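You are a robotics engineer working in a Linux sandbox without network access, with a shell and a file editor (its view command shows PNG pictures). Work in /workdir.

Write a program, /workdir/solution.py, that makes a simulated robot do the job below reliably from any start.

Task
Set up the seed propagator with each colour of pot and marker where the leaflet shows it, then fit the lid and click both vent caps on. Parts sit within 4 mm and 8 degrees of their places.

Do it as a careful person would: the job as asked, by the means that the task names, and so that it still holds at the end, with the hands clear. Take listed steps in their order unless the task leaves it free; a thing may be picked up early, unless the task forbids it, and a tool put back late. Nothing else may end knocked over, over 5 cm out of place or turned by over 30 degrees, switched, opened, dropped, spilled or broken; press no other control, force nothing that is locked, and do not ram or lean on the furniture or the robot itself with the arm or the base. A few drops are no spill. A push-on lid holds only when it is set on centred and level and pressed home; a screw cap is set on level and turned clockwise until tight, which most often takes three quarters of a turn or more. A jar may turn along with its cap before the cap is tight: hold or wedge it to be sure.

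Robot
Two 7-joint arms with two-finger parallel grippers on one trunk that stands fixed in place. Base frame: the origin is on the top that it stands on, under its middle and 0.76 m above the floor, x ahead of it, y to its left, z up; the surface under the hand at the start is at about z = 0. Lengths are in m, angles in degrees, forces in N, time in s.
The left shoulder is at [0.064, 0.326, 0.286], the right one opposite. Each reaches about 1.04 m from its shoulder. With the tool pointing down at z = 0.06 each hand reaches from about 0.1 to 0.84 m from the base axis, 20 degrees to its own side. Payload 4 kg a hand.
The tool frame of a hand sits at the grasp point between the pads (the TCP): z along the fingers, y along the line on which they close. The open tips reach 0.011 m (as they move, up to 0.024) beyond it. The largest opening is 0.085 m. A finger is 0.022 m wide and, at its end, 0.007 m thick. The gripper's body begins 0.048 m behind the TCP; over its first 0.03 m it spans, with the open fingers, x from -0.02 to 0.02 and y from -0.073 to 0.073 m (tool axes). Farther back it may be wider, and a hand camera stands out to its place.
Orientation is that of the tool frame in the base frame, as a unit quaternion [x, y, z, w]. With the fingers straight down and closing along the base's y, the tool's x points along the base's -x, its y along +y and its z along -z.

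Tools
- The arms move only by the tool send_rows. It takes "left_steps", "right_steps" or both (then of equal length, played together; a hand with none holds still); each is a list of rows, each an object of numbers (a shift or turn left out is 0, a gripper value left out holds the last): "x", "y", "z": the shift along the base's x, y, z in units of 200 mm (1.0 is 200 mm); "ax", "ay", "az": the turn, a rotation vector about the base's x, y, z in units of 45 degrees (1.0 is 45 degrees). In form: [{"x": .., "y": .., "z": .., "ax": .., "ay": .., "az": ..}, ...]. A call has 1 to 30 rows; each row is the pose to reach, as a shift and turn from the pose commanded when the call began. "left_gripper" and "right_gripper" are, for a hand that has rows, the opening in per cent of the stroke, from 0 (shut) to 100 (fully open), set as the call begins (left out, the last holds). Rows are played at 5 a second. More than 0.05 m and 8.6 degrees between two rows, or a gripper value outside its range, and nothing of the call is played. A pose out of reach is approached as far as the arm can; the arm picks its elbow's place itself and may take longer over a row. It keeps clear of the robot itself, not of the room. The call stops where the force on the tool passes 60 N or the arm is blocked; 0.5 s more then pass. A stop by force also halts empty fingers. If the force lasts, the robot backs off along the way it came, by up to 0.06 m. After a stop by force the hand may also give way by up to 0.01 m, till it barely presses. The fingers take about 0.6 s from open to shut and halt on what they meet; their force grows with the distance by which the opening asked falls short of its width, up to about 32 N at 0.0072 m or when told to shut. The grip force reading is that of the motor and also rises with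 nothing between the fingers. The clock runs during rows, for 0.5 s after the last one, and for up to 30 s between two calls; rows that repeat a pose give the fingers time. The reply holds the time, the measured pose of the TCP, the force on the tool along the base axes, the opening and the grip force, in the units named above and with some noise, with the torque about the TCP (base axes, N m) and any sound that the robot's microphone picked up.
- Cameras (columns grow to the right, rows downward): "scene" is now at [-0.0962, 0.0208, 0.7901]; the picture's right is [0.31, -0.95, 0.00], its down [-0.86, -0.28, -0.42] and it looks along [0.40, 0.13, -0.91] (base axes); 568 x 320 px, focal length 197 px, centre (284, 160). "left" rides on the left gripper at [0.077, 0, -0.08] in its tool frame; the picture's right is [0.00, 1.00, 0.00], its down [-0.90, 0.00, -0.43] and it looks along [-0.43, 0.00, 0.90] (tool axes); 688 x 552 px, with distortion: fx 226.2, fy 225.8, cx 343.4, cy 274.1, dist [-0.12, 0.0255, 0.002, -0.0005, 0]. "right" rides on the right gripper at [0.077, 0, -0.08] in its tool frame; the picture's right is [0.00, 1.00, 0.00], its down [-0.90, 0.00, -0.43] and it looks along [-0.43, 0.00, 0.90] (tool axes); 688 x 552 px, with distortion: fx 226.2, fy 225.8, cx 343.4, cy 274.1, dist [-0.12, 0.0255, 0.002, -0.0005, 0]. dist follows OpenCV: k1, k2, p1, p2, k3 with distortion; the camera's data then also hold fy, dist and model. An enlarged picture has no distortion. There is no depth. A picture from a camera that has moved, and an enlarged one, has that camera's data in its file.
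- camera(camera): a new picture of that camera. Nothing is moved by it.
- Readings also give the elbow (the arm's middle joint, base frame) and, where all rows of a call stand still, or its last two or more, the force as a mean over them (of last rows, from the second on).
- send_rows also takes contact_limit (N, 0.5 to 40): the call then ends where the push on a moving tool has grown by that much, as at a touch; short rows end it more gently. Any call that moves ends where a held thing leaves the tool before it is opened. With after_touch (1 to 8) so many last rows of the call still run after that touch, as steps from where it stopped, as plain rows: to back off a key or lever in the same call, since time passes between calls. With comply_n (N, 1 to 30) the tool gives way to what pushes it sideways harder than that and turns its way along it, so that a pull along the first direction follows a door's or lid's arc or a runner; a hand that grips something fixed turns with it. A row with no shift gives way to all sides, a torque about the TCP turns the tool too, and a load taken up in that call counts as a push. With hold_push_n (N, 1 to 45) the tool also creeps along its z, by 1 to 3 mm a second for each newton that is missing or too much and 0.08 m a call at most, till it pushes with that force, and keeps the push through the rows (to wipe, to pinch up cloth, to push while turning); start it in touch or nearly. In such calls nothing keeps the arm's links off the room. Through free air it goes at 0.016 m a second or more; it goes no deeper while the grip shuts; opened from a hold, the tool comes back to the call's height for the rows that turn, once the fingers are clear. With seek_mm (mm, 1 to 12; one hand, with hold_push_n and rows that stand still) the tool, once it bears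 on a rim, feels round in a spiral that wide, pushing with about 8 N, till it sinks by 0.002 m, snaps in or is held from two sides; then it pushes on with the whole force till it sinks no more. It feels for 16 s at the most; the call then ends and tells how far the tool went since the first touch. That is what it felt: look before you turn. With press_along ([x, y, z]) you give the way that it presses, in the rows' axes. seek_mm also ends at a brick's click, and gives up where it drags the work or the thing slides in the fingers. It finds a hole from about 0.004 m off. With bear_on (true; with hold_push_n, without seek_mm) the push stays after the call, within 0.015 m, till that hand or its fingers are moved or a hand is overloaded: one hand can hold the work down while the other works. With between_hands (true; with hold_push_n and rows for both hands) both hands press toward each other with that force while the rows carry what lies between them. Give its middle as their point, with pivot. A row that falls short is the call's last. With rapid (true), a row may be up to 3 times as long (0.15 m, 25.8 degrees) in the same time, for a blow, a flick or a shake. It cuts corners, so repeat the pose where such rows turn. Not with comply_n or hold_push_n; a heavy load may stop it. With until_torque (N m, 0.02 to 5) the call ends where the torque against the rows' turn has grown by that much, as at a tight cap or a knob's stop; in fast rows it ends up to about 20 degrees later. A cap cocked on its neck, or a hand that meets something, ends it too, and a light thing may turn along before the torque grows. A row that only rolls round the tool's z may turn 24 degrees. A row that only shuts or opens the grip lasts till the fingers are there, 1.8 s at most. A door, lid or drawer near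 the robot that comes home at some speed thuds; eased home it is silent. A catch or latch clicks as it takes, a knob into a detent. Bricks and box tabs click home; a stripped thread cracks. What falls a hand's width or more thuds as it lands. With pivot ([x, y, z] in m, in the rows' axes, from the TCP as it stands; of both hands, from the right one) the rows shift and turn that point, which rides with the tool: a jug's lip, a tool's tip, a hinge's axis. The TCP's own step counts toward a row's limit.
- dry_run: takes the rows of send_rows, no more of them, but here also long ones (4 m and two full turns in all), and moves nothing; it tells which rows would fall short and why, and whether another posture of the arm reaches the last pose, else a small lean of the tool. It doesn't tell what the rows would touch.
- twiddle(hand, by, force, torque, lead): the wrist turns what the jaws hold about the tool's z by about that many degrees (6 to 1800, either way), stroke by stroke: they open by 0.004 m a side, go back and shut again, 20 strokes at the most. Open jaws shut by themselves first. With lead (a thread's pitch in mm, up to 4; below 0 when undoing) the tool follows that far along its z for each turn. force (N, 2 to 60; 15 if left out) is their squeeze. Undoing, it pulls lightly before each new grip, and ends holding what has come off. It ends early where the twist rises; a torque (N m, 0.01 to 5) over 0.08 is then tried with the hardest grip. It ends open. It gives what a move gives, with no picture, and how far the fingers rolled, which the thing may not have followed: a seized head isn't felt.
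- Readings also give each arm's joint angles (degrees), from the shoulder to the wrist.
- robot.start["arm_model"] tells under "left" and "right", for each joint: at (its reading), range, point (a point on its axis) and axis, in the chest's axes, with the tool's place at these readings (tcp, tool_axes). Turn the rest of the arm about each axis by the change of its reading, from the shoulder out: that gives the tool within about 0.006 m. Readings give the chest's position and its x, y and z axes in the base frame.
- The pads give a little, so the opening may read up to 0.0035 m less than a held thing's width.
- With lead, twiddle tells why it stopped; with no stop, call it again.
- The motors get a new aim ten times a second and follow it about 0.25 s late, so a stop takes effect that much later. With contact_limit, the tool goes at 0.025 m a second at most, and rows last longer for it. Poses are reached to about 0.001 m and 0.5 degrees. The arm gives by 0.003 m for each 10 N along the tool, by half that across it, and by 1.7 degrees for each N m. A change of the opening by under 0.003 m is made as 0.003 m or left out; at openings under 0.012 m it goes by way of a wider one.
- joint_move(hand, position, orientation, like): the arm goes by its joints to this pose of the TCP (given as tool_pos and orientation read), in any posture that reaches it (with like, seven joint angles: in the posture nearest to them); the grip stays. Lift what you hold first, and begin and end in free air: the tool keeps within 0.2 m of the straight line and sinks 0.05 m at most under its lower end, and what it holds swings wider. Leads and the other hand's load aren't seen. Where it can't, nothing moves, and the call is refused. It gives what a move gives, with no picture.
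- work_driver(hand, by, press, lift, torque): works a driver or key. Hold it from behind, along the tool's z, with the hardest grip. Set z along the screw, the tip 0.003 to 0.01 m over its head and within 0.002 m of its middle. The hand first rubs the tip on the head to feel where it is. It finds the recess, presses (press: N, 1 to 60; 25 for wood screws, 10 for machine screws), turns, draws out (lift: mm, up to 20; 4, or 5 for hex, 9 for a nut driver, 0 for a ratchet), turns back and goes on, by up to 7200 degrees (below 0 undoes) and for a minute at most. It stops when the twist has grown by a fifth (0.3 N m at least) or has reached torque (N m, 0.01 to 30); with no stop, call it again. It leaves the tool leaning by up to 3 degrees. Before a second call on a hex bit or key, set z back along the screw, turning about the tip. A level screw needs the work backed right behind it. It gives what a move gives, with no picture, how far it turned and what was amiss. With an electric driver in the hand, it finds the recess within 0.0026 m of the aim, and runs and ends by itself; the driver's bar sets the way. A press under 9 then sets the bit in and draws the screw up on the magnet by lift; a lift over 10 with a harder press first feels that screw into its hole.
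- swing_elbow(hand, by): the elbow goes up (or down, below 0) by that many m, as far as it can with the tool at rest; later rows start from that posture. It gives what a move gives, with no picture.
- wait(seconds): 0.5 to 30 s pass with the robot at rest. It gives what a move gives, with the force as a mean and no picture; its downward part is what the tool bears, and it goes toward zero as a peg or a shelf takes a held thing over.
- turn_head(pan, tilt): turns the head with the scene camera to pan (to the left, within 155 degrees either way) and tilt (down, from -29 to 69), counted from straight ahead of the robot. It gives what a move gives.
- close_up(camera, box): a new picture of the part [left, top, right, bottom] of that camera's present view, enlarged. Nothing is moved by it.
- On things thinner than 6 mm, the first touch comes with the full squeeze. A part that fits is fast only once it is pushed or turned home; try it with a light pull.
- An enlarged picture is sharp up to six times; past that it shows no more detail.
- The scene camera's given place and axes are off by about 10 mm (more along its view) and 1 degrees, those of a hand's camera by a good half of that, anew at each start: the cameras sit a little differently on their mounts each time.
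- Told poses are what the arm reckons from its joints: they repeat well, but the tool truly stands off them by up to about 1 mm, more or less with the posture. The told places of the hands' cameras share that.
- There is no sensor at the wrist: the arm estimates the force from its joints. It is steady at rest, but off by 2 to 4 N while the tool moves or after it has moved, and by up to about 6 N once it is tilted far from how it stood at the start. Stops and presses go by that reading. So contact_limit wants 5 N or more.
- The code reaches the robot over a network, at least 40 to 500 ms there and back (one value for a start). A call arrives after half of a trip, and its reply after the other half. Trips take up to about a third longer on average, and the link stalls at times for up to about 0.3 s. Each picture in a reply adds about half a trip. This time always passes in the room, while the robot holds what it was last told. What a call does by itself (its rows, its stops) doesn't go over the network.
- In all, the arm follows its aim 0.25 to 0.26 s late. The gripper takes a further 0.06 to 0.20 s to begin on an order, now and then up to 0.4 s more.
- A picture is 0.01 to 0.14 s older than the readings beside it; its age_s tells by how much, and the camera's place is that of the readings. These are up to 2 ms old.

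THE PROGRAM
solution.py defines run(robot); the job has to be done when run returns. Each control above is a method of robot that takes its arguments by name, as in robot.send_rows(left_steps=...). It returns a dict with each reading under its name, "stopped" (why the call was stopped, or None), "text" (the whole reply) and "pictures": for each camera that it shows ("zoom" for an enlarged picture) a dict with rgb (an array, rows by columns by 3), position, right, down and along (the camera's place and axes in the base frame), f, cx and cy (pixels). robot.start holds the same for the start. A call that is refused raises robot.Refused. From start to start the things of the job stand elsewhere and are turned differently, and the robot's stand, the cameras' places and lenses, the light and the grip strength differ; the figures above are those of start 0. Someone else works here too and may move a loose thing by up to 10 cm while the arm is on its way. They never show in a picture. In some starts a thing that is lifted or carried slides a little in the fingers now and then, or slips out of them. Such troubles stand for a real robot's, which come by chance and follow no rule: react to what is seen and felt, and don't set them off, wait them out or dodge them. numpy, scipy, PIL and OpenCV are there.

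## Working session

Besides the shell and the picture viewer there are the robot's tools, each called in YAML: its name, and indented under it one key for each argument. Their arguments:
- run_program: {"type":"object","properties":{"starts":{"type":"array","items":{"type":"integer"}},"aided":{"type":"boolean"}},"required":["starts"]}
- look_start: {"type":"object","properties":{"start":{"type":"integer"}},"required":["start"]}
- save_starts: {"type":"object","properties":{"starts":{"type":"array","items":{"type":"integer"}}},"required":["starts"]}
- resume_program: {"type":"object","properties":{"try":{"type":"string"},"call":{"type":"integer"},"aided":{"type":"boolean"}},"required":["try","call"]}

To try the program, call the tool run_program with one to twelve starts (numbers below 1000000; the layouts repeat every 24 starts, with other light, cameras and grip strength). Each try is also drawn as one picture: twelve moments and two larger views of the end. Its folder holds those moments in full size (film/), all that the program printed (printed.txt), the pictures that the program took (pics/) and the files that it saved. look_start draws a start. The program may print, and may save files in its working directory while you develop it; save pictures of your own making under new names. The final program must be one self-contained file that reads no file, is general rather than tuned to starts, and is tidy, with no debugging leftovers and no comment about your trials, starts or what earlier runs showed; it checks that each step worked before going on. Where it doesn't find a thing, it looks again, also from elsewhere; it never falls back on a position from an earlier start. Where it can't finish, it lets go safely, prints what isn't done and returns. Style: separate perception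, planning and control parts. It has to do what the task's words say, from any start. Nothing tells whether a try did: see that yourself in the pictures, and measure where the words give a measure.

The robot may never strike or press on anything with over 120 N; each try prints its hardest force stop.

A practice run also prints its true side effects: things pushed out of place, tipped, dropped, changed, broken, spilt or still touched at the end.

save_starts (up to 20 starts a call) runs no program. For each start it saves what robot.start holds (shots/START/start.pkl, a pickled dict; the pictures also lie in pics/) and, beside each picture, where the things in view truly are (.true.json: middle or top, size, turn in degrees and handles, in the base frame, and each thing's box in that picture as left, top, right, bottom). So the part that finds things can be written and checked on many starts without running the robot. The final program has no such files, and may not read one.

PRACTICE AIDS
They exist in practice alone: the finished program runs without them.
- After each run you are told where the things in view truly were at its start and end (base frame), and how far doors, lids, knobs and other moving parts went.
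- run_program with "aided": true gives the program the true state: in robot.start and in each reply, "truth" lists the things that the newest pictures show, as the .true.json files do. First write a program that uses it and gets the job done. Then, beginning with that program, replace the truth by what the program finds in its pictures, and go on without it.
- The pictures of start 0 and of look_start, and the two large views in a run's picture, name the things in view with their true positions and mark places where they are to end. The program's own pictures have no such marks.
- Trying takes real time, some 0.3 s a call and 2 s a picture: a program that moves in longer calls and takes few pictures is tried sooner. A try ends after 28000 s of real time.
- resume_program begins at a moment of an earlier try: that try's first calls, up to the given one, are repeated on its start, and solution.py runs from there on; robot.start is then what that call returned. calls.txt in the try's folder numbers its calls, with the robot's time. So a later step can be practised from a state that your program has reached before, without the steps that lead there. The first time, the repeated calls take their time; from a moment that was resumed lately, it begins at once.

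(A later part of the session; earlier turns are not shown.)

```bash
cd /workdir; cat src/g_planning.py
```

```text
# ======================================================================================
# Planning
# ======================================================================================

BACK_OFF = 0.075    # the height from which the hand looks at a thing and goes straight down
TRANSIT = 0.012     # room to spare on the way from place to place
GAPS = np.array([7, 4.5, 3]) * MM   # between each pad and a thing that is to be taken, as far as there is room
PUT_GAP = 4.5 * MM  # between each pad and a thing that has been let go
TOUCHING = -4 * MM  # the room to spare that stands for a touch, with all margins used up
DETOUR = 70         # the cost of passing a thing from hand to hand, in the units of all other costs
CRAMPED = 400       # the cost of working with less than the usual margins
MEETING_SPOTS = [(0.38, 0, 0.25), (0.3, 0.12, 0.25), (0.3, -0.12, 0.25)]
CAMERA_AT = np.array([0.077, 0, -0.08])

Grasp = namedtuple("Grasp", "cost arm hold opening tool posture")
Drag = namedtuple("Drag", "cost arm stroke tool posture")


class Chain:
    """The joints of one arm. Angles are in radians, and every method takes a stack of postures or poses."""

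    def __init__(self, model, chest):
        self.points, self.axes = move(chest, model["point"]), unit(model["axis"]) @ chest[:3, :3].T
        self.tool = chest @ pose(Rotation.from_matrix(np.transpose(model["tool_axes"])).as_matrix(), model["tcp"])
        self.at, (self.low, self.high) = np.radians(model["at"]), np.radians(model["range"]).T
        self.upper, self.fore = np.linalg.norm(self.points[[3, 5]] - self.points[[1, 3]], axis=1)
        self.hand = np.linalg.norm(self.tool[:3, 3] - self.points[5])
        self.shoulder = np.r_[self.points[0, :2], self.points[1, 2]]

    def forward(self, joints):
        """The tool's pose, and a point on each joint's axis and that axis."""
        frames, points, axes = np.tile(np.eye(4), (len(joints), 1, 1)), [], []
        for point, axis, angles in zip(self.points, self.axes, (joints - self.at).T):
            points.append(frames[:, :3, :3] @ point + frames[:, :3, 3])
            axes.append(frames[:, :3, :3] @ axis)
            step = np.tile(np.eye(4), (len(joints), 1, 1))
            step[:, :3, :3] = Rotation.from_rotvec(angles[:, None] * axis).as_matrix()
            step[:, :3, 3] = point - step[:, :3, :3] @ point
            frames = frames @ step
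        return frames @ self.tool, np.stack(points, axis=1), np.stack(axes, axis=1)

    def guess(self, frames):
        """Postures with the elbow up that nearly reach the poses."""
        reach = frames[:, :3, 3] - self.hand * frames[:, :3, 2] - self.shoulder
        span = np.clip(np.linalg.norm(reach, axis=1), 0.2, self.upper + self.fore - 0.01)
        joints = np.zeros((len(frames), 7))
        joints[:, 0] = np.sign(self.axes[0, 2]) * np.arctan2(reach[:, 1], reach[:, 0])
        joints[:, 1] = angle_between(reach, Z) - np.arccos((self.upper ** 2 + span ** 2 - self.fore ** 2) / (2 * self.upper * span))
        joints[:, 3] = np.arccos((span ** 2 - self.upper ** 2 - self.fore ** 2) / (2 * self.upper * self.fore))
        tools, _, axes = self.forward(joints)
        basis = np.stack([np.cross(axes[:, 5], axes[:, 4]), axes[:, 5], axes[:, 4]], axis=2)
        rest = basis.transpose(0, 2, 1) @ frames[:, :3, :3] @ tools[:, :3, :3].transpose(0, 2, 1) @ basis
        roll = np.arctan2(rest[:, 1, 2], rest[:, 0, 2])
        flip = np.abs(roll) > 110 * DEG
        joints[:, 4] = roll + np.pi * flip
        joints[:, 5] = np.arccos(np.clip(rest[:, 2, 2], -1, 1)) * np.where(flip, -1, 1)
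        joints[:, 6] = np.sign(dots(axes[:, 4], axes[:, 6])) * np.arctan2(rest[:, 2, 1], -rest[:, 2, 0]) + np.pi * flip
        return (joints + np.pi) % (2 * np.pi) - np.pi

    def solve(self, frames, seeds=None):
        """The postures next to the seeds that reach the poses with the upper arm's roll kept, and which do."""
        joints = self.guess(frames) if seeds is None else np.array(np.broadcast_to(seeds, (len(frames), 7)))
        for _ in range(12):
            tools, points, axes = self.forward(joints)
            turns = Rotation.from_matrix(frames[:, :3, :3] @ tools[:, :3, :3].transpose(0, 2, 1)).as_rotvec()
            miss = np.c_[frames[:, :3, 3] - tools[:, :3, 3], 0.3 * turns]
            effect = np.concatenate([np.cross(axes, tools[:, None, :3, 3] - points), 0.3 * axes], axis=2)
            effect[:, 2] = 0
            step = (effect @ np.linalg.solve(effect.transpose(0, 2, 1) @ effect + 1e-5 * np.eye(6), miss[..., None]))[..., 0]
            joints += step / np.maximum(np.abs(step).max(axis=1, keepdims=True) / 0.4, 1)
        within = (joints > self.low + 2 * DEG) & (joints < self.high - 2 * DEG)
        return joints, (np.abs(miss).max(axis=1) < 1e-4) & within.all(axis=1)

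    def strain(self, joints):
        """A cost for postures near a joint's limit or with the elbow or wrist nearly straight."""
        play = np.minimum(joints - self.low, self.high - joints)
        play = np.c_[play, np.abs(joints[:, 5]) - 8 * DEG, joints[:, 3] - 15 * DEG]
        return 40 * (np.maximum(1 - play / (14 * DEG), 0) ** 2).sum(axis=1)


@lru_cache(maxsize=64)
def hand_probes(*openings):
    """Points on the hand with the fingers at each of these openings, and the room that each point needs."""
    groups = [(HOUSING + [CAMERA_CASE], 0.035, 0.01), (knuckles(max(openings)), 0.02, 0.004)]
    groups += [(pads(opening), 0.008, MM) for opening in openings]
    points = [np.concatenate([block.surface(spacing) for block in blocks]) for blocks, spacing, _ in groups]
    return np.concatenate(points), np.concatenate([np.full(len(part), group[2]) for part, group in zip(points, groups)])


def spare(distances, needs):
    """How much more room there is than is needed; from 0 down to TOUCHING as the margin is used up."""
    return np.maximum(distances - needs, 0) + TOUCHING * ramp(distances, needs, 0) + np.minimum(distances, 0)


def clearances(chain, joints, bodies, openings, load=None, ample=0.04):
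    """The room to spare between an arm, with the points of its load, and each body; the last row is to itself."""
    tools, points, _ = chain.forward(joints)
    probes, needs = hand_probes(*np.round(openings, 3))
    if load is not None:
        probes, needs = np.r_[probes, load], np.r_[needs, np.full(len(load), 2 * MM)]
    middle = (probes.min(axis=0) + probes.max(axis=0)) / 2
    reach = np.max(np.linalg.norm(probes - middle, axis=1) + needs)
    probes, middles = move(tools, probes), move(tools, middle[None])[:, 0]
    corners = [points[:, 1], points[:, 3], points[:, 5], tools[:, :3, 3] - 0.2 * tools[:, :3, 2]]
    links = np.concatenate([np.linspace(a, b, 7, axis=1)[:, 1:] for a, b in zip(corners, corners[1:])], axis=1)
    rooms = []
    for body in bodies:
        room = spare(body.distance(links, exact_within=0.11) - np.repeat([0.055, 0.05, 0.045], 6), 0.01).min(axis=1)
        near = body.distance(middles, exact_within=0) < reach + ample
        if near.any():
            room[near] = np.minimum(room[near], spare(body.distance(probes[near], exact_within=ample), needs).min(axis=1))
        rooms.append(room)
    own = [distance_to_line(probes[:, ::3], points[:, None, 1], end) for end in (points[:, None, 3], chain.shoulder * (1, 1, 0))]
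    return np.minimum(rooms + [spare(np.minimum(*own) - 0.055, needs[::3]).min(axis=1)], ample)


def crowding(room, ample=0.015):
    """The cost of having only so much room to spare."""
    return 60 * (1 - np.minimum(room / ample, 1)) ** 2


def receptions(shape, local, width):
    """The cost, by hold and by turn, of taking over a thing that sits so in the other hand."""
    wide, costs = width + 2 * PUT_GAP, np.full((len(shape.holds), len(shape.turns)), np.inf)
    giver = Body("hand", np.eye(4), pads(width) + pads(wide) + knuckles(wide) + HOUSING + [CAMERA_CASE])
    for index, hold in enumerate(shape.holds):
        if not hold.grazing:
            probes, needs = hand_probes(hold.width, hold.width + 2 * PUT_GAP)
            room = (giver.distance(move(local @ np.array(shape.turns) @ hold.frame, probes), 0.02) - needs).min(axis=1)
            costs[index] = np.where(room > 3 * MM, crowding(room, 0.01), np.inf)
    return costs


@lru_cache
def pairings(shape):
    """The cost of passing a thing from each of its holds to each other one."""
    return np.array([receptions(shape, inverse(hold.frame), hold.width).min(axis=1) for hold in shape.holds])


def grow_trees(ends, draw, clear, stride=20 * DEG):
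    """A path between two postures, found by growing a tree from each toward random postures; or None."""
    trees = [[[end]] for end in ends]

    def nearest(tree, posture):
        return tree[np.argmin(np.linalg.norm(np.array([branch[-1] for branch in tree]) - posture, axis=1))]

    for side in [0, 1] * 500:
        aim = draw()
        branch = nearest(trees[side], aim)
        tip = branch[-1] + stride * unit(aim - branch[-1])
        if clear(branch[-1], tip):
            trees[side].append(branch + [tip])
            other = nearest(trees[1 - side], tip)
            if clear(tip, other[-1]):
                return (branch + [tip] + other[::-1])[::1 - 2 * side]
    return None


def straightened(path, clear):
    """The path without its start and without the postures that can be passed by."""
    kept = [0]
    while kept[-1] < len(path) - 1:
        ahead = range(len(path) - 1, kept[-1] + 1, -1)
        kept.append(next((index for index in ahead if clear(path[kept[-1]], path[index])), kept[-1] + 1))
    return [path[index] for index in kept[1:]]


def rise_to_carry(shape, frame):
    """How far to lift a thing so that it passes over the pots, and the lid over the markers too."""
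    return max((0.115 if shape is LID else 0.09) - move(frame, shape.corners)[:, 2].min(), 0.04)


class Planner:
    """Chooses holds, places, camera views and the ways between them. It moves nothing."""

    def __init__(self, bench, arms):
        self.bench, self.arms = bench, arms
        self.chance, self.doubt = np.random.default_rng(0), 0
        self.shunned = {arm: [] for arm in arms}    # postures that the arm could not get to
        self.homes = {arm: arm.chain.solve((shift(0.36, arm.chain.shoulder[1], 0.3) @ turn(Z, np.pi) @ DOWN)[None])[0][0] for arm in arms}

    def home(self, arm, roll=None):
        """A posture with the hand high above the bench in front of its own shoulder."""
        return np.r_[self.homes[arm][:6], np.clip(arm.joints[6], -2, 2) if roll is None else roll]

    def reluctance(self, arm, joints):
        """Costs for postures that are far from the present one, across the other arm's place or like a shunned one.

        A random part grows with the doubt, so that a step that failed is tried in another way.
        """
        across = -np.sign(arm.chain.shoulder[1]) * arm.chain.forward(joints)[0][:, 1, 3]
        costs = 0.04 * np.abs(joints - arm.joints).max(axis=1) / DEG + 150 * np.maximum(across - 0.2, 0)
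        for posture in self.shunned[arm]:
            costs += 80 * (np.abs(joints - posture).max(axis=1) < 20 * DEG)
        return costs + self.chance.uniform(0, 12 * self.doubt, len(joints))

    def obstacles(self, arm, without=(), now=False):
        """What is in an arm's way, now or once the other arm has gone home, as it will unless it holds something else."""
        other = arm.other
        posture = other.joints if now or other.load not in (None, *without) else self.home(other)
        riders = [cap for cap in self.bench.caps if cap.carrier is not None and cap.carrier is arm.load]
        return self.bench.room() + self.bench.bodies([*without, arm.load, *riders]) + other.bodies(posture)

    def airspace(self, arm, without=(), now=False):
        """The obstacles for a hand that is on its way or looks about."""
        low_air = Body("low air", np.eye(4), [Block((-1, -2, -1), (2, 2, self.bench.unsafe_below))])
        return self.obstacles(arm, without, now) + [low_air]

    def route(self, arm, goal):
        """Postures to go through, one after the other, that take the arm to the goal clear of everything."""
        ends, bodies = np.array([arm.joints, goal]), self.airspace(arm, now=True)
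        load = None if arm.load is None else move(arm.load.local, arm.load.shape.surface)
        need = np.minimum(clearances(arm.chain, ends, bodies, [arm.opening], load).min(axis=1) - 3 * MM, TRANSIT)

        def clear(*path):
            samples = [np.linspace(a, b, int(np.abs(b - a).max() / (2.5 * DEG)) + 3) for a, b in zip(path, path[1:])]
            return np.all(clearances(arm.chain, np.concatenate(samples), bodies, [arm.opening], load).min(axis=1) >= need)

        if clear(*ends):
            return [goal]
        for rise in (0.03, 0.06, 0.1, 0.15):
            joints, reached = arm.chain.solve(raised(arm.chain.forward(ends)[0], rise), ends)
            for detour in (joints[:1], joints[1:], joints) if reached.all() else ():
                if clear(ends[0], *detour, goal):
                    return [*detour, goal]
        corners = np.array([*ends, self.home(arm, goal[6])])
        spread = np.array([30, 20, 0, 25, 40, 30, 50]) * DEG
        limits = (np.maximum(corners.min(axis=0) - spread, arm.chain.low + 3 * DEG),
                  np.minimum(corners.max(axis=0) + spread, arm.chain.high - 3 * DEG))
        path = grow_trees(ends, lambda: self.chance.uniform(*limits), clear)
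        if path is None:
            raise Trouble(f"no clear way for the {arm.side} arm")
        return straightened(path, clear)

    def rate(self, arm, frames, openings, bodies, rise):
        """The cost of working at each tool pose, coming from above and leaving upward by so much.

        Returns the costs, endless where it cannot be done, and the postures when backed off and when raised.
        """
        costs = np.where((frames[:, 2, 2] < -0.2) & (np.abs(frames[:, 2, 1]) < 0.55), 0.3 * (np.pi - tilt_of(frames)) / DEG, np.inf)
        (tight, overdrawn, strain), postures = np.outer((0.015, 0, 0), np.ones(len(frames))), [arm.chain.guess(frames)]
        flat = np.array([body.name == "top" or body.name.startswith("board") for body in bodies] + [False])
        for station in (frames, backed(frames, BACK_OFF / 3), backed(frames, BACK_OFF), raised(frames, rise)):
            live = np.flatnonzero(np.isfinite(costs))
            postures.append(postures[-1].copy())
            if len(live):
                postures[-1][live], reached = arm.chain.solve(station[live], postures[-2][live])
                steady = np.abs(postures[-1] - postures[1])[live].max(axis=1) < 45 * DEG
                costs[live[~(reached & steady)]] = np.inf
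                live = live[reached & steady]
            if len(live):
                room = clearances(arm.chain, postures[-1][live], bodies, openings)
                overdrawn[live] = np.maximum(overdrawn[live], room.min(axis=0) / TOUCHING)
                costs[overdrawn > 0.9] = np.inf
                tight[live] = np.minimum(tight[live], room[~flat].min(axis=0))
                strain[live] = np.maximum(strain[live], arm.chain.strain(postures[-1][live]))
        costs += crowding(tight) + CRAMPED * (overdrawn > 0) + 200 * overdrawn + strain + self.reluctance(arm, postures[3])
        return costs, postures[3], postures[4]

    def _holds(self, arm, thing, frame, gap, extra=(), without=()):
        """The costs of every hold of a thing at this pose, by hold and by turn, with the tool's poses and postures."""
        shape, bodies = thing.shape, self.obstacles(arm, [thing, *without]) + list(extra)
        frame = self.bench.unsunk(shape, frame)
        tools = np.array([frame @ np.array(shape.turns) @ hold.frame for hold in shape.holds])
        widths, count = np.array([hold.width for hold in shape.holds]), len(shape.turns)
        costs, postures = np.zeros((len(widths), count)), np.zeros((len(widths), count, 7))
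        for width in set(widths):
            rated = self.rate(arm, tools[widths == width].reshape(-1, 4, 4), [width, width + 2 * gap], bodies,
                              rise_to_carry(shape, frame))
            costs[widths == width], postures[widths == width] = rated[0].reshape(-1, count), rated[1].reshape(-1, count, 7)
        return costs + [[hold.cost] for hold in shape.holds], tools, postures

    def takings(self, arm, thing, frame, gap, extra=(), without=()):
        """The same for picking a thing up; only one that lies flat can be taken by a grazing hold."""
        costs, tools, postures = self._holds(arm, thing, frame, gap, extra, without)
        costs[[hold.grazing and abs(frame[2, 1]) < 0.8 for hold in thing.shape.holds]] = np.inf
        return costs + 12 * (GAPS[0] - gap) / MM, tools, postures

    def effort(self, thing, frame, without=()):
        """The least cost of picking a thing up from a pose, were some other things gone."""
        return min(self.takings(arm, thing, frame, gap, (), without)[0].min() for arm in self.arms for gap in GAPS[1:])

    def blockers(self, thing):
        """The parts that have to be set aside to make room for the hands at a thing; none if that is of no use."""
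        bench, limit = self.bench, min(self.effort(thing, thing.frame) - CRAMPED / 2, 2 * CRAMPED)
        movable = [part for part in bench.parts if part is not thing and not part.lost and part.carrier is not bench.lid
                   and (part.shape.round or part.carrier is bench.base) and part.body().distance(thing.middle[None])[0] < 0.12]
        least = self.effort(thing, thing.frame, movable)
        if least >= limit:
            return []
        for part in sorted(movable, key=lambda part: (part.shape.round, -np.linalg.norm(part.middle - thing.middle))):
            others = [other for other in movable if other is not part]
            if self.effort(thing, thing.frame, others) < least + CRAMPED / 3:
                movable = others
        return movable[::-1]

    def onward(self, thing, goal, extra, changes):
        """For each arm, the cost of putting a thing at a pose from each hold, with at most so many changes of hands."""
        costs = {arm: self._holds(arm, thing, goal, PUT_GAP, extra)[0].min(axis=1) for arm in self.arms}
        for _ in range(changes):
            costs = {arm: np.minimum(costs[arm], DETOUR + (pairings(thing.shape) + costs[arm.other]).min(axis=1))
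                     for arm in self.arms}
        return costs

    def grasp(self, thing, start, goal, extra=()):
        """The best way, if any, to take a thing at one pose such that it can be put at another."""
        options = []
        for (arm, onward), gap in itertools.product(self.onward(thing, goal, extra, changes=2).items(), GAPS):
            costs, tools, postures = self.takings(arm, thing, start, gap, extra)
            costs += onward[:, None]
            best = np.unravel_index(np.argmin(costs), costs.shape)
            hold = thing.shape.holds[best[0]]
            options.append(Grasp(costs[best], arm, hold, hold.width + 2 * gap, tools[best], postures[best]))
        return min((option for option in options if np.isfinite(option.cost)), key=lambda option: option.cost, default=None)

    def dock(self, arm, tools, thing):
        """The cost of sliding along the tool to each pose in mid air, and the postures there and when backed off."""
        near, reached = arm.chain.solve(tools)
        far, fine = arm.chain.solve(tools @ shift(z=-BACK_OFF), near)
        live, costs = reached & fine & (np.abs(far - near).max(axis=1) < 30 * DEG), np.zeros(len(tools))
        bodies = [body for body in self.airspace(arm, [thing]) if not body.name.startswith(arm.other.side + " hand")]
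        for joints in (near, far):
            if live.any():
                room = clearances(arm.chain, joints[live], bodies, [WIDEST]).min(axis=0)
                costs[live] += np.where(room > TRANSIT, crowding(room, 0.04) + arm.chain.strain(joints[live]), np.inf) / 2
        return np.where(live, costs + self.reluctance(arm, near), np.inf), near, far

    def handover(self, giver, goal):
        """The posture in which a hand holds out its load, and how the other one takes it for the goal; or None.

        The taking tool's pose is given in the thing's frame.
        """
        thing, taker, options = giver.load, giver.other, []
        shape, ways = thing.shape, [spin @ turn(Y, lean * DEG) @ DOWN for spin in spins(8) for lean in (25, 55, 85)]
        tools = np.array([shift(*spot) @ way @ roll for spot in MEETING_SPOTS for way in ways for roll in spins(12)])
        offered, postures, _ = self.dock(giver, tools, thing)
        tools, postures, offered = (column[np.isfinite(offered)] for column in (tools, postures, offered))
        takings = receptions(shape, thing.local, giver.opening) + self.onward(thing, goal, (), changes=1)[taker][:, None]
        for flat in np.argsort(takings, axis=None)[:min(np.isfinite(takings).sum(), 12)]:
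            hold, spin = shape.holds[flat // len(shape.turns)], shape.turns[flat % len(shape.turns)]
            costs, near, far = self.dock(taker, tools @ thing.local @ spin @ hold.frame, thing)
            costs += takings.flat[flat] + offered
            options += [(Grasp(costs[index], taker, hold, hold.width + 2 * PUT_GAP, spin @ hold.frame, far[index]),
                         near[index], postures[index]) for index in np.flatnonzero(np.isfinite(costs))]
        for grasp, near, posture in sorted(options, key=lambda option: option[0].cost)[:50]:
            if clearances(taker.chain, np.array([near, grasp.posture]), giver.bodies(posture)[:-2], [WIDEST]).min() > 0.02:
                return posture, grasp
        return None

    def delivery(self, arm, seat):
        """The seat with the held thing turned as suits the arm best, and the posture above it; or None."""
        shape = arm.load.shape
        costs, _, postures = self.rate(arm, seat.frame @ np.array(shape.turns) @ inverse(arm.load.local),
                                       [arm.opening, arm.opening + 2 * PUT_GAP], self.obstacles(arm), rise_to_carry(shape, seat.frame))
        best = np.argmin(costs)
        return (Seat(seat.host, seat.local @ shape.turns[best], seat.entry), postures[best]) if np.isfinite(costs[best]) else None

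    def pokes(self, arm, thing, slopes):
        """Tool poses, leaning by these angles, with the shut finger tips on a thing; their costs, and the postures above."""
        tools = np.array([spin @ turn(Y, slope) @ DOWN @ roll for slope in slopes for spin in spins(8 if slope else 1)
                          for roll in spins(12)])
        tips = move(tools, np.concatenate([pad.corners() for pad in pads(0)]))
        lowest = tips[..., 2:] < tips[..., 2:].min(axis=1, keepdims=True) + MM
        top = move(self.bench.unsunk(thing.shape, thing.frame), thing.shape.corners)[:, 2].max()
        tools[:, :3, 3] = np.r_[thing.middle[:2], top + MM] - (tips * lowest).sum(axis=1) / lowest.sum(axis=1)
        costs, postures, _ = self.rate(arm, tools, [0], self.obstacles(arm, [thing]), 0.04)
        best = np.argsort(costs)[:min(np.isfinite(costs).sum(), 40)]
        return tools[best], costs[best], postures[best]

    def drags(self, arm, thing):
        """The strokes by which the shut finger tips can drag a thing without it or the arm meeting anything."""
        bodies, points = self.obstacles(arm, [thing]), move(raised(thing.frame, 5 * MM), thing.shape.surface)
        needs = [min(body.distance(points).min(), 0) - MM for body in bodies]
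        tools, start_costs, postures = self.pokes(arm, thing, np.radians([0, 15, 30, 45, 60]))
        for way in compass(12) if len(tools) else ():
            costs = start_costs
            for stroke in np.outer((0.012, 0.028, 0.048, 0.07), way):
                costs = np.maximum(costs, self.rate(arm, shift(*stroke) @ tools, [0], bodies, 0.04)[0])
                if np.isinf(costs).all() or any(body.distance(points + stroke).min() < need for body, need in zip(bodies, needs)):
                    break
                yield Drag(costs.min(), arm, stroke, tools[np.argmin(costs)], postures[np.argmin(costs)])

    def drag(self, thing):
        """The best stroke, if any, to get a thing to where it can be taken, or at least toward a free place."""
        if thing.shape is LID or (thing.shape is MARKER and np.ptp(thing.corners[:, 2]) > 0.045):
            return None
        aim = next(self.free_places(thing), self.bench.base.frame)[:3, 3]

        @lru_cache
        def prospect(*stroke):
            effort = self.effort(thing, shift(*stroke) @ thing.frame)
            return min(effort, 2 * CRAMPED) + 2000 * np.linalg.norm(aim - thing.middle - stroke)

        options = [option for arm in self.arms for option in self.drags(arm, thing)]
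        return min(options, key=lambda option: option.cost + prospect(*option.stroke), default=None)

    def free_places(self, thing):
        """Points just above the bare top or a board, as poses, the roomiest and nearest first."""
        spots = np.array([(x, y, 0) for x in np.arange(0.1, 0.55, 0.02) for y in np.arange(-0.44, 0.6, 0.02)])
        radius = max(np.linalg.norm(move(stand, thing.shape.corners)[:, :2], axis=1).max() for stand in thing.shape.stands)
        room, beyond = np.full(len(spots), 0.1), self.bench.beyond_boards(spots)
        spots[beyond < 0, 2] = BOARD_TOP
        for body in self.bench.room()[:1] + self.bench.bodies([thing, *self.bench.boards]):
            room = np.minimum(room, body.distance(spots + 0.02 * Z) - radius)
        free = (np.abs(beyond) > radius + 5 * MM) & (spots[:, 1] < self.bench.ends[1] - 0.1) & (room > 0.015)
        merit = np.where(free, room - 0.1 * np.linalg.norm(spots - thing.middle, axis=1), -np.inf)
        while np.isfinite(merit).any():
            spot = spots[np.argmax(merit)]
            merit[np.linalg.norm(spots - spot, axis=1) < 0.06] = -np.inf
            yield shift(*spot + 2 * MM * Z)

    def stopover(self, thing, goal, extra=()):
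        """A free place to which a thing can be brought and from which it gets to its goal past the extra bodies; or None."""
        places = (Seat(None, spot @ thing.shape.stands[0]) for spot in itertools.islice(self.free_places(thing), 18))
        return next((place for place in places if self.grasp(thing, place.frame, goal, extra)
                     and (thing.carrier in self.arms or self.grasp(thing, thing.frame, place.frame))), None)

    def drop_off(self, arm):
        """The posture above a free place where the held thing can be put down, if need be turned as it is; or None."""
        shape = arm.load.shape
        spots = list(itertools.islice(self.free_places(arm.load), 9))
        stands = shape.stands + [shape.resting(spin @ pose(arm.load.frame[:3, :3])) for spin in spins(4)]
        plans = (self.delivery(arm, Seat(None, spot @ stand)) for stand in stands for spot in spots)
        return next((plan[1] for plan in plans if plan), None)

    def lookouts(self, near=()):
        """Points to look at, each with a way to look: round the given points first, then all over the bench."""
        for way, point in itertools.product([0 * Z, *compass(3)], near):
            yield point * (1, 1, 0), unit(0.5 * way - Z)
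        for way, x, y in itertools.product(compass(4)[[0, 2, 1, 3]], (0.3, 0.14, 0.47), (0.33, 0, -0.33)):
            yield np.array([x, y, 0]), unit(0.45 * way - Z)

    def view(self, arms, points, distance, wishes, without=()):
        """An arm and a posture from which its camera sees the points, looking about along one of the wished ways."""
        target, options = np.mean(points, axis=0), []
        tools = np.array([spin @ turn(Y, -lean) @ DOWN for lean in leans(60) for spin in spins(18)])
        rays = tools[:, :3, :3] @ unit((-0.15, 0, 1))
        tools[:, :3, 3] = target - distance * rays - tools[:, :3, :3] @ CAMERA_AT
        off = angle_between(rays[:, None], np.atleast_2d(wishes)).min(axis=1) / DEG
        tools, rays, off = tools[off < 50], rays[off < 50], off[off < 50]
        for arm in arms:
            joints, possible = arm.chain.solve(tools)
            if not possible.any():
                continue
            joints, count = joints[possible], possible.sum()
            room = clearances(arm.chain, joints, self.airspace(arm), [arm.opening]).min(axis=0)
            eyes = np.repeat(target - distance * rays[possible], len(points), axis=0)
            hidden = np.any([body.cuts(np.tile(points, (count, 1)), eyes, shrink=MM)
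                             for body in self.obstacles(arm, without) + arm.bodies()[:1]], axis=0).reshape(count, -1)
            costs = (off[possible] + 100 * hidden.mean(axis=1) + arm.chain.strain(joints) + crowding(room, 0.04) / 2
                     + self.reluctance(arm, joints))
            options += [(cost, arm, posture) for cost, free, posture in zip(costs, room, joints) if free > TRANSIT]
        if not options:
            raise Trouble("there is no place to look from")
        return min(options, key=lambda option: option[0])[1:]
```

```bash
cd /workdir; cat src/d_vision.py src/e_search.py
```

```text
# ======================================================================================
# Perception: pictures, and fitting models to them
# ======================================================================================

WOOD = np.array([0.7, 0.553, 0.371])


def ramp(values, zero, one):
    return np.clip((values - zero) / (one - zero), 0, 1)


def band(values, *limits):
    return ramp(values, limits[0], limits[1]) * ramp(values, limits[3], limits[2])


def likeness(colour, hue, sat, value):
    """How much each pixel looks like the named colour, from 0 to 1. Values are shares of the bench's."""
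    lit = ramp(value, 0.06, 0.14)
    if colour == "red":
        return band(hue, -30, -20, 13, 19) * ramp(sat, 0.25, 0.4) * lit
    if colour == "orange":
        return band(hue, 15, 19, 28, 32) * ramp(sat + 0.25 * np.clip(value - 0.8, 0, 0.6), 0.62, 0.74) * lit
    if colour == "yellow":
        return band(hue, 32, 37, 58, 68) * ramp(sat + 0.04 * np.clip(hue - 38, -3, 7), 0.6, 0.72) * lit
    if colour == "green":
        return band(hue, 75, 105, 170, 185) * ramp(sat, 0.13, 0.24) * lit
    if colour == "blue":
        return band(hue, 195, 205, 235, 255) * ramp(sat, 0.18, 0.32) * lit
    if colour == "white":
        return ramp(sat * np.where((hue > 15) & (hue < 70), 1, 1.8), 0.43, 0.27) * ramp(value, 0.43, 0.56)
    if colour == "soil":
        return ramp(sat, 0.36, 0.26) * ramp(value, 0.64, 0.5)
    if colour == "board":
        return band(hue, 19, 24, 29.7, 31.7) * band(sat, 0.2, 0.3, 0.6, 0.68) * lit
    return band(hue, 19, 24, 38, 43) * ramp(sat, 0.25, 0.35) * lit


class Picture:
    """A picture without distortion, with the pose of its camera and what stood in its view."""

    def __init__(self, data, mount=np.eye(4), screens=(), gains=1.0):
        self.screens = list(screens)
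        self.told = pose(Rotation.from_matrix(np.array([data["right"], data["down"], data["along"]]).T).as_matrix(),
                         data["position"])
        self.frame = self.told @ mount
        self.focal, self.centre = data["f"], np.array([data["cx"], data["cy"]])
        rgb = np.ascontiguousarray(data["rgb"][:, :, :3])
        self.inside = np.ones(rgb.shape[:2], bool)
        if data.get("dist") is not None:
            rgb = self._straighten(rgb, data)
        self.size = np.array(rgb.shape[1::-1])
        self.rgb = cv2.GaussianBlur(np.float32(rgb / 255 * gains), (0, 0), 0.7)
        self._likeness = {}

    def _straighten(self, rgb, data):
        lens = np.array([[self.focal, 0, data["cx"]], [0, data.get("fy", self.focal), data["cy"]], [0, 0, 1]])
        border = np.array([56, 40])
        self.centre = self.centre + border
        ideal = np.array([[self.focal, 0, self.centre[0]], [0, self.focal, self.centre[1]], [0, 0, 1]])
        size = tuple(int(n) for n in rgb.shape[1::-1] + 2 * border)
        cols, rows = cv2.initUndistortRectifyMap(lens, np.asarray(data["dist"], float), None, ideal, size, cv2.CV_32FC1)
        self.inside = (cols > 1) & (cols < rgb.shape[1] - 2) & (rows > 1) & (rows < rgb.shape[0] - 2)
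        return cv2.remap(rgb, cols, rows, cv2.INTER_CUBIC, borderMode=cv2.BORDER_REPLICATE)

    @property
    def eye(self):
        return self.frame[:3, 3]

    @cached_property
    def _tones(self):
        hue, sat, value = cv2.split(cv2.cvtColor(self.rgb, cv2.COLOR_RGB2HSV))
        hue = (hue + 60) % 360 - 60
        return hue, sat, value / WOOD[0]

    def white_balance(self):
        """Gains for the camera's colours that make the bench's wood look as it does in white light."""
        spots = np.array([(x, y, 0) for x in np.arange(0.1, 0.64, 0.004) for y in np.arange(-0.55, 0.48, 0.004)])
        rgb = self.sample(self.rgb, self.project(spots[self.shows(spots)][None, :30000]))
        hue, sat, value = cv2.split(cv2.cvtColor(rgb, cv2.COLOR_RGB2HSV))
        wood = (hue > 22) & (hue < 46) & (sat > 0.28) & (sat < 0.66)
        return WOOD / np.median(rgb[wood & (value >= np.median(value[wood]))], axis=0) if wood.sum() > 100 else 1.0

    def colour(self, name, gap=0):
        """The likeness to a colour, with lettering and other gaps of up to twice so many pixels filled."""
        if (name, gap) not in self._likeness:
            self._likeness[name, gap] = (likeness(name, *self._tones).astype(np.float32) if gap == 0 else
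                                         cv2.morphologyEx(self.colour(name), cv2.MORPH_CLOSE, np.ones((2 * gap + 1,) * 2)))
        return self._likeness[name, gap]

    def project(self, points):
        local = move(inverse(self.frame), points)
        return self.focal * local[..., :2] / np.maximum(local[..., 2:], 1e-4) + self.centre

    def onto(self, pixels, height):
        """Where the rays through these pixels meet a level plane."""
        flat = (np.asarray(pixels, float) - self.centre) / self.focal
        rays = np.concatenate([flat, np.ones_like(flat[..., :1])], axis=-1) @ self.frame[:3, :3].T
        return self.eye + rays * ((height - self.eye[2]) / np.minimum(rays[..., 2:], -0.02))

    def shows(self, points, screens=(), border=3):
        """Which of these points are in the picture and not hidden."""
        pixels = self.project(points)
        seen = np.all((pixels > border) & (pixels < self.size - 1 - border), axis=-1)
        seen[seen] = self.inside[pixels[seen, 1].astype(int), pixels[seen, 0].astype(int)]
        for body in self.screens + list(screens):
            if seen.any():
                seen[seen] = ~body.cuts(points[seen], self.eye, shrink=-0.8 * MM)
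        return seen

    def sample(self, image, pixels):
        pixels = np.asarray(pixels, np.float32)
        return cv2.remap(image, pixels[..., 0], pixels[..., 1], cv2.INTER_LINEAR, borderMode=cv2.BORDER_REPLICATE)


def cone_outline(cone, eye):
    """Points, directions and inward ways of the two lines along which a round wall turns out of sight."""
    low_radius, low, high_radius, high = cone
    flare = (high_radius - low_radius) / (high - low)
    cosine = (low_radius + flare * (eye[2] - low)) / max(np.hypot(eye[0], eye[1]), 1e-6)
    if abs(cosine) >= 0.95:
        return
    heights = np.linspace(low + MM, high - MM, max(2, int((high - low) / STEP)))[:, None]
    for sign in (-1, 1):
        angle = np.arctan2(eye[1], eye[0]) + sign * np.arccos(cosine)
        outward = np.array([np.cos(angle), np.sin(angle), 0])
        points = (low_radius + flare * (heights - low)) * outward + heights * Z
        yield points, np.tile(unit(Z + flare * outward), (len(points), 1)), np.tile(-outward, (len(points), 1))


def contour(shape, frame, picture, screens):
    """The edge points that the picture should show.

    Returns the points, their directions, the way to their coloured or brighter side, and whether each is an
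    outline (the thing against something else) rather than a crease (one of its faces against a darker one).
    """
    edges, eye = shape.edges, move(inverse(frame), picture.eye)
    distance = np.linalg.norm(eye - edges["point"], axis=1)
    facing = dots(edges["normal"], unit(eye - edges["point"])[:, None])
    bright = edges["tone"] * (0.55 + 0.45 * np.clip(1.2 * edges["normal"] @ frame[2, :3], -0.5, 1))
    breadth = edges["width"] * facing * picture.focal / distance[:, None]
    crease = (breadth.min(axis=1) > 2) & (bright.min(axis=1) < 0.8 * bright.max(axis=1))
    outline = edges["convex"] & (facing.min(axis=1) < 0) & (facing.max(axis=1) > 0)
    side = np.where(crease, bright.argmax(axis=1), facing.argmax(axis=1))
    keep = crease | outline
    parts = [(edges["point"][keep], edges["along"][keep], edges["inward"][keep, side[keep]],
              outline[keep], edges["bare"][keep])]
    for cone in shape.cones:
        for points, along, inward in cone_outline(cone, eye):
            parts.append((points, along, inward, np.ones(len(points), bool), np.zeros(len(points), bool)))
    points, along, inward, outline, bare = (np.concatenate(column) for column in zip(*parts))
    own = Body("own", np.eye(4), shape.solids)
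    keep = ~own.cuts(points, eye, shrink=0.3 * MM)
    keep &= ~outline | bare | ~own.cuts(points, points + 0.2 * unit(points - eye), shrink=0.3 * MM)
    keep[keep] = picture.shows(move(frame, points[keep]), screens)
    return points[keep], along[keep], inward[keep], outline[keep]


def match(outlined, colour, frame, picture, reach):
    """Looks across each edge point for the picture's edge, as far as reach.

    Returns for each point how its pixel moves with a twist of the thing and with a swelling of its outline,
    how far off the edge was found (pixels), how sharp it is and how well its sides' colours suit (both 0 to 1),
    and the size of a pixel at the thing.
    """
    points, along, inward, outline = outlined
    pixels = picture.project(move(frame, points))
    ahead = unit(picture.project(move(frame, points + 1e-4 * along)) - pixels)
    across = np.c_[ahead[:, 1], -ahead[:, 0]]
    across *= np.where(dots(across, picture.project(move(frame, points + 1e-4 * inward)) - pixels) > 0, -1, 1)[:, None]
    to_camera = inverse(picture.frame) @ frame
    local = move(to_camera, points)
    pixel = np.median(np.abs(local[:, 2])) / picture.focal
    span = np.clip(reach / pixel, 2.0, 45.0)
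    steps = np.arange(-int(span) - 4, int(span) + 5)
    lines = pixels[:, None] + steps[:, None] * across[:, None]
    rgb = np.mean([picture.sample(picture.rgb, lines + side * ahead[:, None]) for side in (-1, 0, 1)], axis=0)
    own = picture.sample(picture.colour(colour, int(min(1.6 * MM / pixel + 0.3, 20))), lines)
    change = (rgb[:, 3:-1] - rgb[:, 1:-3]) / (rgb[:, 2:-2].mean(axis=2, keepdims=True) + 0.1)
    darkening = np.maximum(-change.mean(axis=2), 0.5 * change.mean(axis=2) * (reach < MM))
    slope = np.where(outline[:, None], np.linalg.norm(change, axis=2) / 1.7, darkening)
    before = np.maximum(own[:, :-4], own[:, 1:-3])
    tint = np.where(outline[:, None], np.clip(1.5 * (before - own[:, 4:]), 0, 1), before)[:, 1:-1]
    peak = (slope[:, 1:-1] >= slope[:, :-2]) & (slope[:, 1:-1] > slope[:, 2:])
    sharp = np.tanh(slope / 0.08)[:, 1:-1] * peak
    steps = steps[3:-3]
    best = np.argmax(sharp * (0.1 + tint) * (0.3 + slope[:, 1:-1]) * np.exp(-(steps / span) ** 2), axis=1)
    rows = np.arange(len(best))
    left, top, right = (slope[rows, best + index] for index in range(3))
    offset = steps[best] + np.clip(0.5 * (left - right) / np.minimum(left - 2 * top + right, -1e-6), -0.5, 0.5)
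    pull = np.c_[across, -dots(across, local[:, :2]) / local[:, 2]] * picture.focal / local[:, 2:] @ to_camera[:3, :3]
    return np.c_[pull, np.cross(points, pull), outline], offset, sharp[rows, best], tint[rows, best], np.full(len(rows), pixel)


class Fit:
    """A thing's pose as found in pictures.

    Of the count of edge points that should show, quality is the share seen where they belong, and tint
    is the share seen there in the thing's colour.
    """

    def __init__(self, frame, quality=0.0, tint=0.0, count=0, information=None):
        self.frame, self.quality, self.tint, self.count = frame, quality, tint, count
        self.information = np.zeros((6, 6)) if information is None else information
        self.good = quality > 0.72 and count > 25


LOOSE = stiffness(0.03, 0.6)


def fit(shape, colour, frame, pictures, screens=(), prior=LOOSE, reach=6 * MM):
    """Moves a model from the given pose until its edges lie on those of the pictures.

    prior tells how firmly it is held to that pose. Blur may swell or shrink all outlines alike; that is
    a seventh unknown.
    """
    expected = frame
    prior = np.pad(prior, (0, 1)) + np.diag([0] * 6 + [1 / 0.4 ** 2])
    reaches = [reach * 0.6 ** index for index in range(8) if reach * 0.6 ** index > 0.9 * MM] + [0.8 * MM] * 2
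    for index, reach in enumerate(reaches):
        if index % 2 == 0:
            outlines = [(picture, contour(shape, frame, picture, screens)) for picture in pictures]
        found = [match(outlined, colour, frame, picture, reach) for picture, outlined in outlines if len(outlined[0]) > 5]
        if not found:
            return Fit(frame)
        pull, offset, sharp, tint, pixel = (np.concatenate(column) for column in zip(*found))
        trust = sharp * (0.3 + 0.7 * tint) * np.concatenate([np.full(len(part[1]), min(1.0, 60 / len(part[1]))) for part in found])
        spread = np.maximum(0.4 * reach / pixel, 0.7)
        drift, change = np.r_[to_twist(inverse(expected) @ frame), 0], np.zeros(7)
        for _ in range(4):
            weight = trust / (1 + ((offset - pull @ change) / spread) ** 2) ** 2 / spread ** 2
            information = pull.T @ (weight[:, None] * pull)
            change = np.linalg.solve(information + prior, pull.T @ (weight * offset) - prior @ drift)
        frame = frame @ from_twist(change[:6])
    seen = (sharp * (0.6 + 0.4 * tint) > 0.3) & (np.abs(offset - pull @ change) < np.maximum(0.45 * MM / pixel, 1.0))
    worth = 0.4 + 0.6 * pull[:, 6]
    return Fit(frame, np.average(seen, weights=worth), np.average(seen * tint, weights=worth), len(seen), information[:6, :6])


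class Plan:
    """A picture laid flat on a level plane above the bench, in square cells."""

    def __init__(self, picture, height, cell):
        self.picture, self.height, self.cell = picture, height, cell
        self.corner = np.array([-0.2, -0.95])
        xs, ys = np.meshgrid(np.arange(self.corner[0], 0.8, cell), np.arange(self.corner[1], 0.85, cell))
        self.points = np.dstack([xs, ys, np.full_like(xs, height)])
        self.pixels = picture.project(self.points)

    def colour(self, name):
        return self.picture.sample(self.picture.colour(name), self.pixels)

    def seen(self, screens, explained=()):
        """1 where the plane is in view and the line of sight goes on to the top past all explained things, else 0."""
        stride, eye = max(int(round(6 * MM / self.cell)), 1), self.picture.eye
        coarse = self.points[stride // 2::stride, stride // 2::stride]
        points = coarse.reshape(-1, 3)
        ground = eye + (points - eye) * eye[2] / (eye[2] - self.height)
        seen = self.picture.shows(points, screens) & (ground[:, 0] < BENCH_DEPTH)
        for body in explained:
            seen[seen] = ~body.cuts(ground[seen], eye, shrink=-3 * MM)
        seen = seen.reshape(coarse.shape[:2]).astype(np.float32)
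        return cv2.resize(seen, self.points.shape[1::-1], interpolation=cv2.INTER_NEAREST)

    def cells(self, points):
        """Where the lines of sight through these points meet the plane, in cells."""
        eye = self.picture.eye
        scale = (eye[2] - self.height) / np.maximum(eye[2] - points[:, 2:], 0.05)
        return (eye[:2] + (points[:, :2] - eye[:2]) * scale - self.corner) / self.cell

    def stencil(self, shape, frame):
        """Masks of a thing's colour, of what lies round it and of its soil, and the cell of their first corner."""
        outlines = [self.cells(move(frame, solid.corners())) for solid in shape.solids]
        rim = int(np.clip(shape.reach / 6, 6 * MM, 14 * MM) / self.cell) + 1
        first = np.floor(np.concatenate(outlines).min(axis=0)).astype(int) - rim
        size = np.ceil(np.concatenate(outlines).max(axis=0)).astype(int) + rim + 1 - first
        inside, soil = np.zeros((2, size[1], size[0]), np.uint8)
        layers = [(inside, outline) for outline in outlines]
        if shape.soil is not None and move(inverse(frame), self.picture.eye)[2] > 2 * shape.soil[1]:
            layers.append((soil, self.cells(move(frame, shape.soil[0] * compass(16) + (shape.soil[1] + 4 * MM) * Z))))
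        for mask, outline in layers:
            cv2.fillConvexPoly(mask, cv2.convexHull(np.round(16 * (outline - first)).astype(np.int32)), 1, shift=4)
        around = cv2.dilate(inside, cv2.getStructuringElement(cv2.MORPH_ELLIPSE, (2 * rim + 1,) * 2))
        inside &= 1 - soil
        around &= 1 - cv2.dilate(inside, np.ones((3, 3), np.uint8))
        return np.array([inside, around, soil], np.float32), first


def stencil_scores(stencil, first, layers, slack):
    """How well a stencil suits the layers (colour, soil, seen) at each shift of up to slack cells."""
    size = np.array(stencil.shape[:0:-1]) + 2 * slack
    colour, soil, seen = (cv2.getRectSubPix(layer, size.tolist(), (first - slack + (size - 1) / 2).tolist()) for layer in layers)

    def mean(layer, mask):
        area = cv2.matchTemplate(seen, mask, cv2.TM_CCORR) + 0.01
        return cv2.matchTemplate(layer, mask, cv2.TM_CCORR) / area, area / (mask.sum() + 1)

    (inside, inside_seen), (around, around_seen) = mean(colour, stencil[0]), mean(colour, stencil[1])
    scores = (inside - around) * ramp(inside_seen, 0.25, 0.6) * ramp(around_seen, 0.2, 0.5)
    if stencil[2].any():
        scores *= 1 - (1 - mean(soil, stencil[2])[0]) * min(stencil[2].sum() / stencil[0].sum(), 0.6)
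    return scores


def search(shape, ways, floor, colour, picture, screens, explained, most=4):
    """Places where the picture may show a shape resting in one of these ways at that height, best first, each with its likeliest poses."""
    region = np.array([(-0.04, -0.8), (0.62, 0.72)])
    height = np.median(np.concatenate([move(shape.rests[0], solid.corners())[:, 2] for solid in shape.solids]))
    plan = Plan(picture, min(height, 0.11) + floor, np.clip(shape.reach / 45, 2 * MM, 6 * MM))
    if picture.eye[2] < plan.height + 0.05:
        return []
    seen = plan.seen(screens, explained)
    layers = (plan.colour(colour) * seen, plan.colour("soil") * seen, seen)
    counts = np.ceil(np.ptp(region, axis=0) / np.clip(1.3 * shape.reach, 0.08, 0.2)).astype(int)
    tile = np.ptp(region, axis=0) / counts
    slack, near = (tile / 2 / plan.cell + 1).astype(int), int((tile.max() + shape.reach) / 2 / plan.cell)
    found = []
    for spot in region[0] + tile * (np.array(list(np.ndindex(*counts))) + 0.5):
        col, row = ((spot - plan.corner) / plan.cell).astype(int)
        if np.linalg.norm(spot - picture.eye[:2]) > 0.5 or layers[0][max(row - near, 0):row + near, max(col - near, 0):col + near].sum() * plan.cell ** 2 < (shape.reach / 6) ** 2:
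            continue
        for rest in ways:
            frame = shift(*spot, floor) @ rest
            scores = stencil_scores(*plan.stencil(shape, frame), layers, slack)
            row, col = np.unravel_index(np.argmax(scores), scores.shape)
            found.append((scores[row, col], shift(*((col, row) - slack) * plan.cell) @ frame))
    found = [frame for score, frame in sorted(found, key=lambda entry: -entry[0]) if score > 0.13]
    places = []
    while found and len(places) < most:
        here = np.linalg.norm(move(np.array(found), shape.middle[None])[:, 0] - move(found[0], shape.middle), axis=1) < 0.7 * shape.reach
        places.append(list(itertools.compress(found, here))[:4])
        found = list(itertools.compress(found, ~here))
    return places


def bench_end(picture, screens):
    """How far to the left the picture shows the wood of the bench's top to go on."""
    plan = Plan(picture, 0.0, 5 * MM)
    seen = plan.seen(screens) * (plan.points[..., 0] > 0)
    wooden = (plan.colour("wood") * seen).sum(axis=1) > np.maximum(0.2 * seen.sum(axis=1), 8)
    ys = plan.points[:, 0, 1]
    outward = np.flatnonzero((ys > 0.5) & (ys < 0.72))
    return ys[outward[np.argmin(np.r_[wooden[outward][:-1], False])]] - 0.01


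INKS = {"red": (0.6, 0.2, 0.2), "white": (0.33, 0.33, 0.33), "blue": (0.2, 0.3, 0.5), "yellow": (0.48, 0.38, 0.14)}
PANELS = np.array([(x, 0, z) for x in (-0.105, 0.09) for z in (0.14, 0.24)])
POT_PANEL = (-104, [(-5.2, 65.5), (20.8, 60.5), (-16.8, 42.5), (9.3, 38)], 5.3)
MARKER_PANEL = (-9, [(-11.2, 68), (15.2, 62.8), (-22.5, 46.8), (4, 40.8)], 2)


def read_panel(picture, page, panel):
    """The colours that one of the leaflet's drawings gives the base's four places, or None if it is unclear.

    A panel is, in mm: its left border on the page, where the four parts are drawn as counted from the middle
    and the foot of the green tray, and how far beside each such spot the arrow leaves the part free.
    """
    left, spots, beside = panel
    xs, zs = np.meshgrid(np.arange(left - 3, left + 100, 0.5), np.arange(130, 250, 0.5))
    rgb = picture.sample(picture.rgb, picture.project(move(page, np.dstack([xs, 0 * xs, zs]) * MM)))
    inks = rgb / np.percentile(rgb, 80, axis=(0, 1))
    inks /= inks.sum(axis=2, keepdims=True) + 1e-6
    green = cv2.morphologyEx(np.uint8(inks[..., 1] - inks[..., ::2].max(axis=2) > 0.025), cv2.MORPH_CLOSE, np.ones((5, 5)))
    count, labels, stats, _ = cv2.connectedComponentsWithStats(green)
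    if count < 2:
        return None
    tray = labels == 1 + np.argmax(stats[1:, cv2.CC_STAT_AREA])
    if abs(np.ptp(xs[tray]) - 88) > 7:
        return None
    xs, zs, colours = xs - (xs[tray].min() + xs[tray].max()) / 2, zs - zs[tray].min(), []
    for x, z in spots:
        ink = np.median(inks[(np.abs(np.abs(xs - x) - beside) < 1.5) & (np.abs(zs - z) < 1.5)], axis=0)
        colours.append(min(INKS, key=lambda name: np.linalg.norm(ink - INKS[name])))
    return colours if len(set(colours)) == len(spots) else None
```

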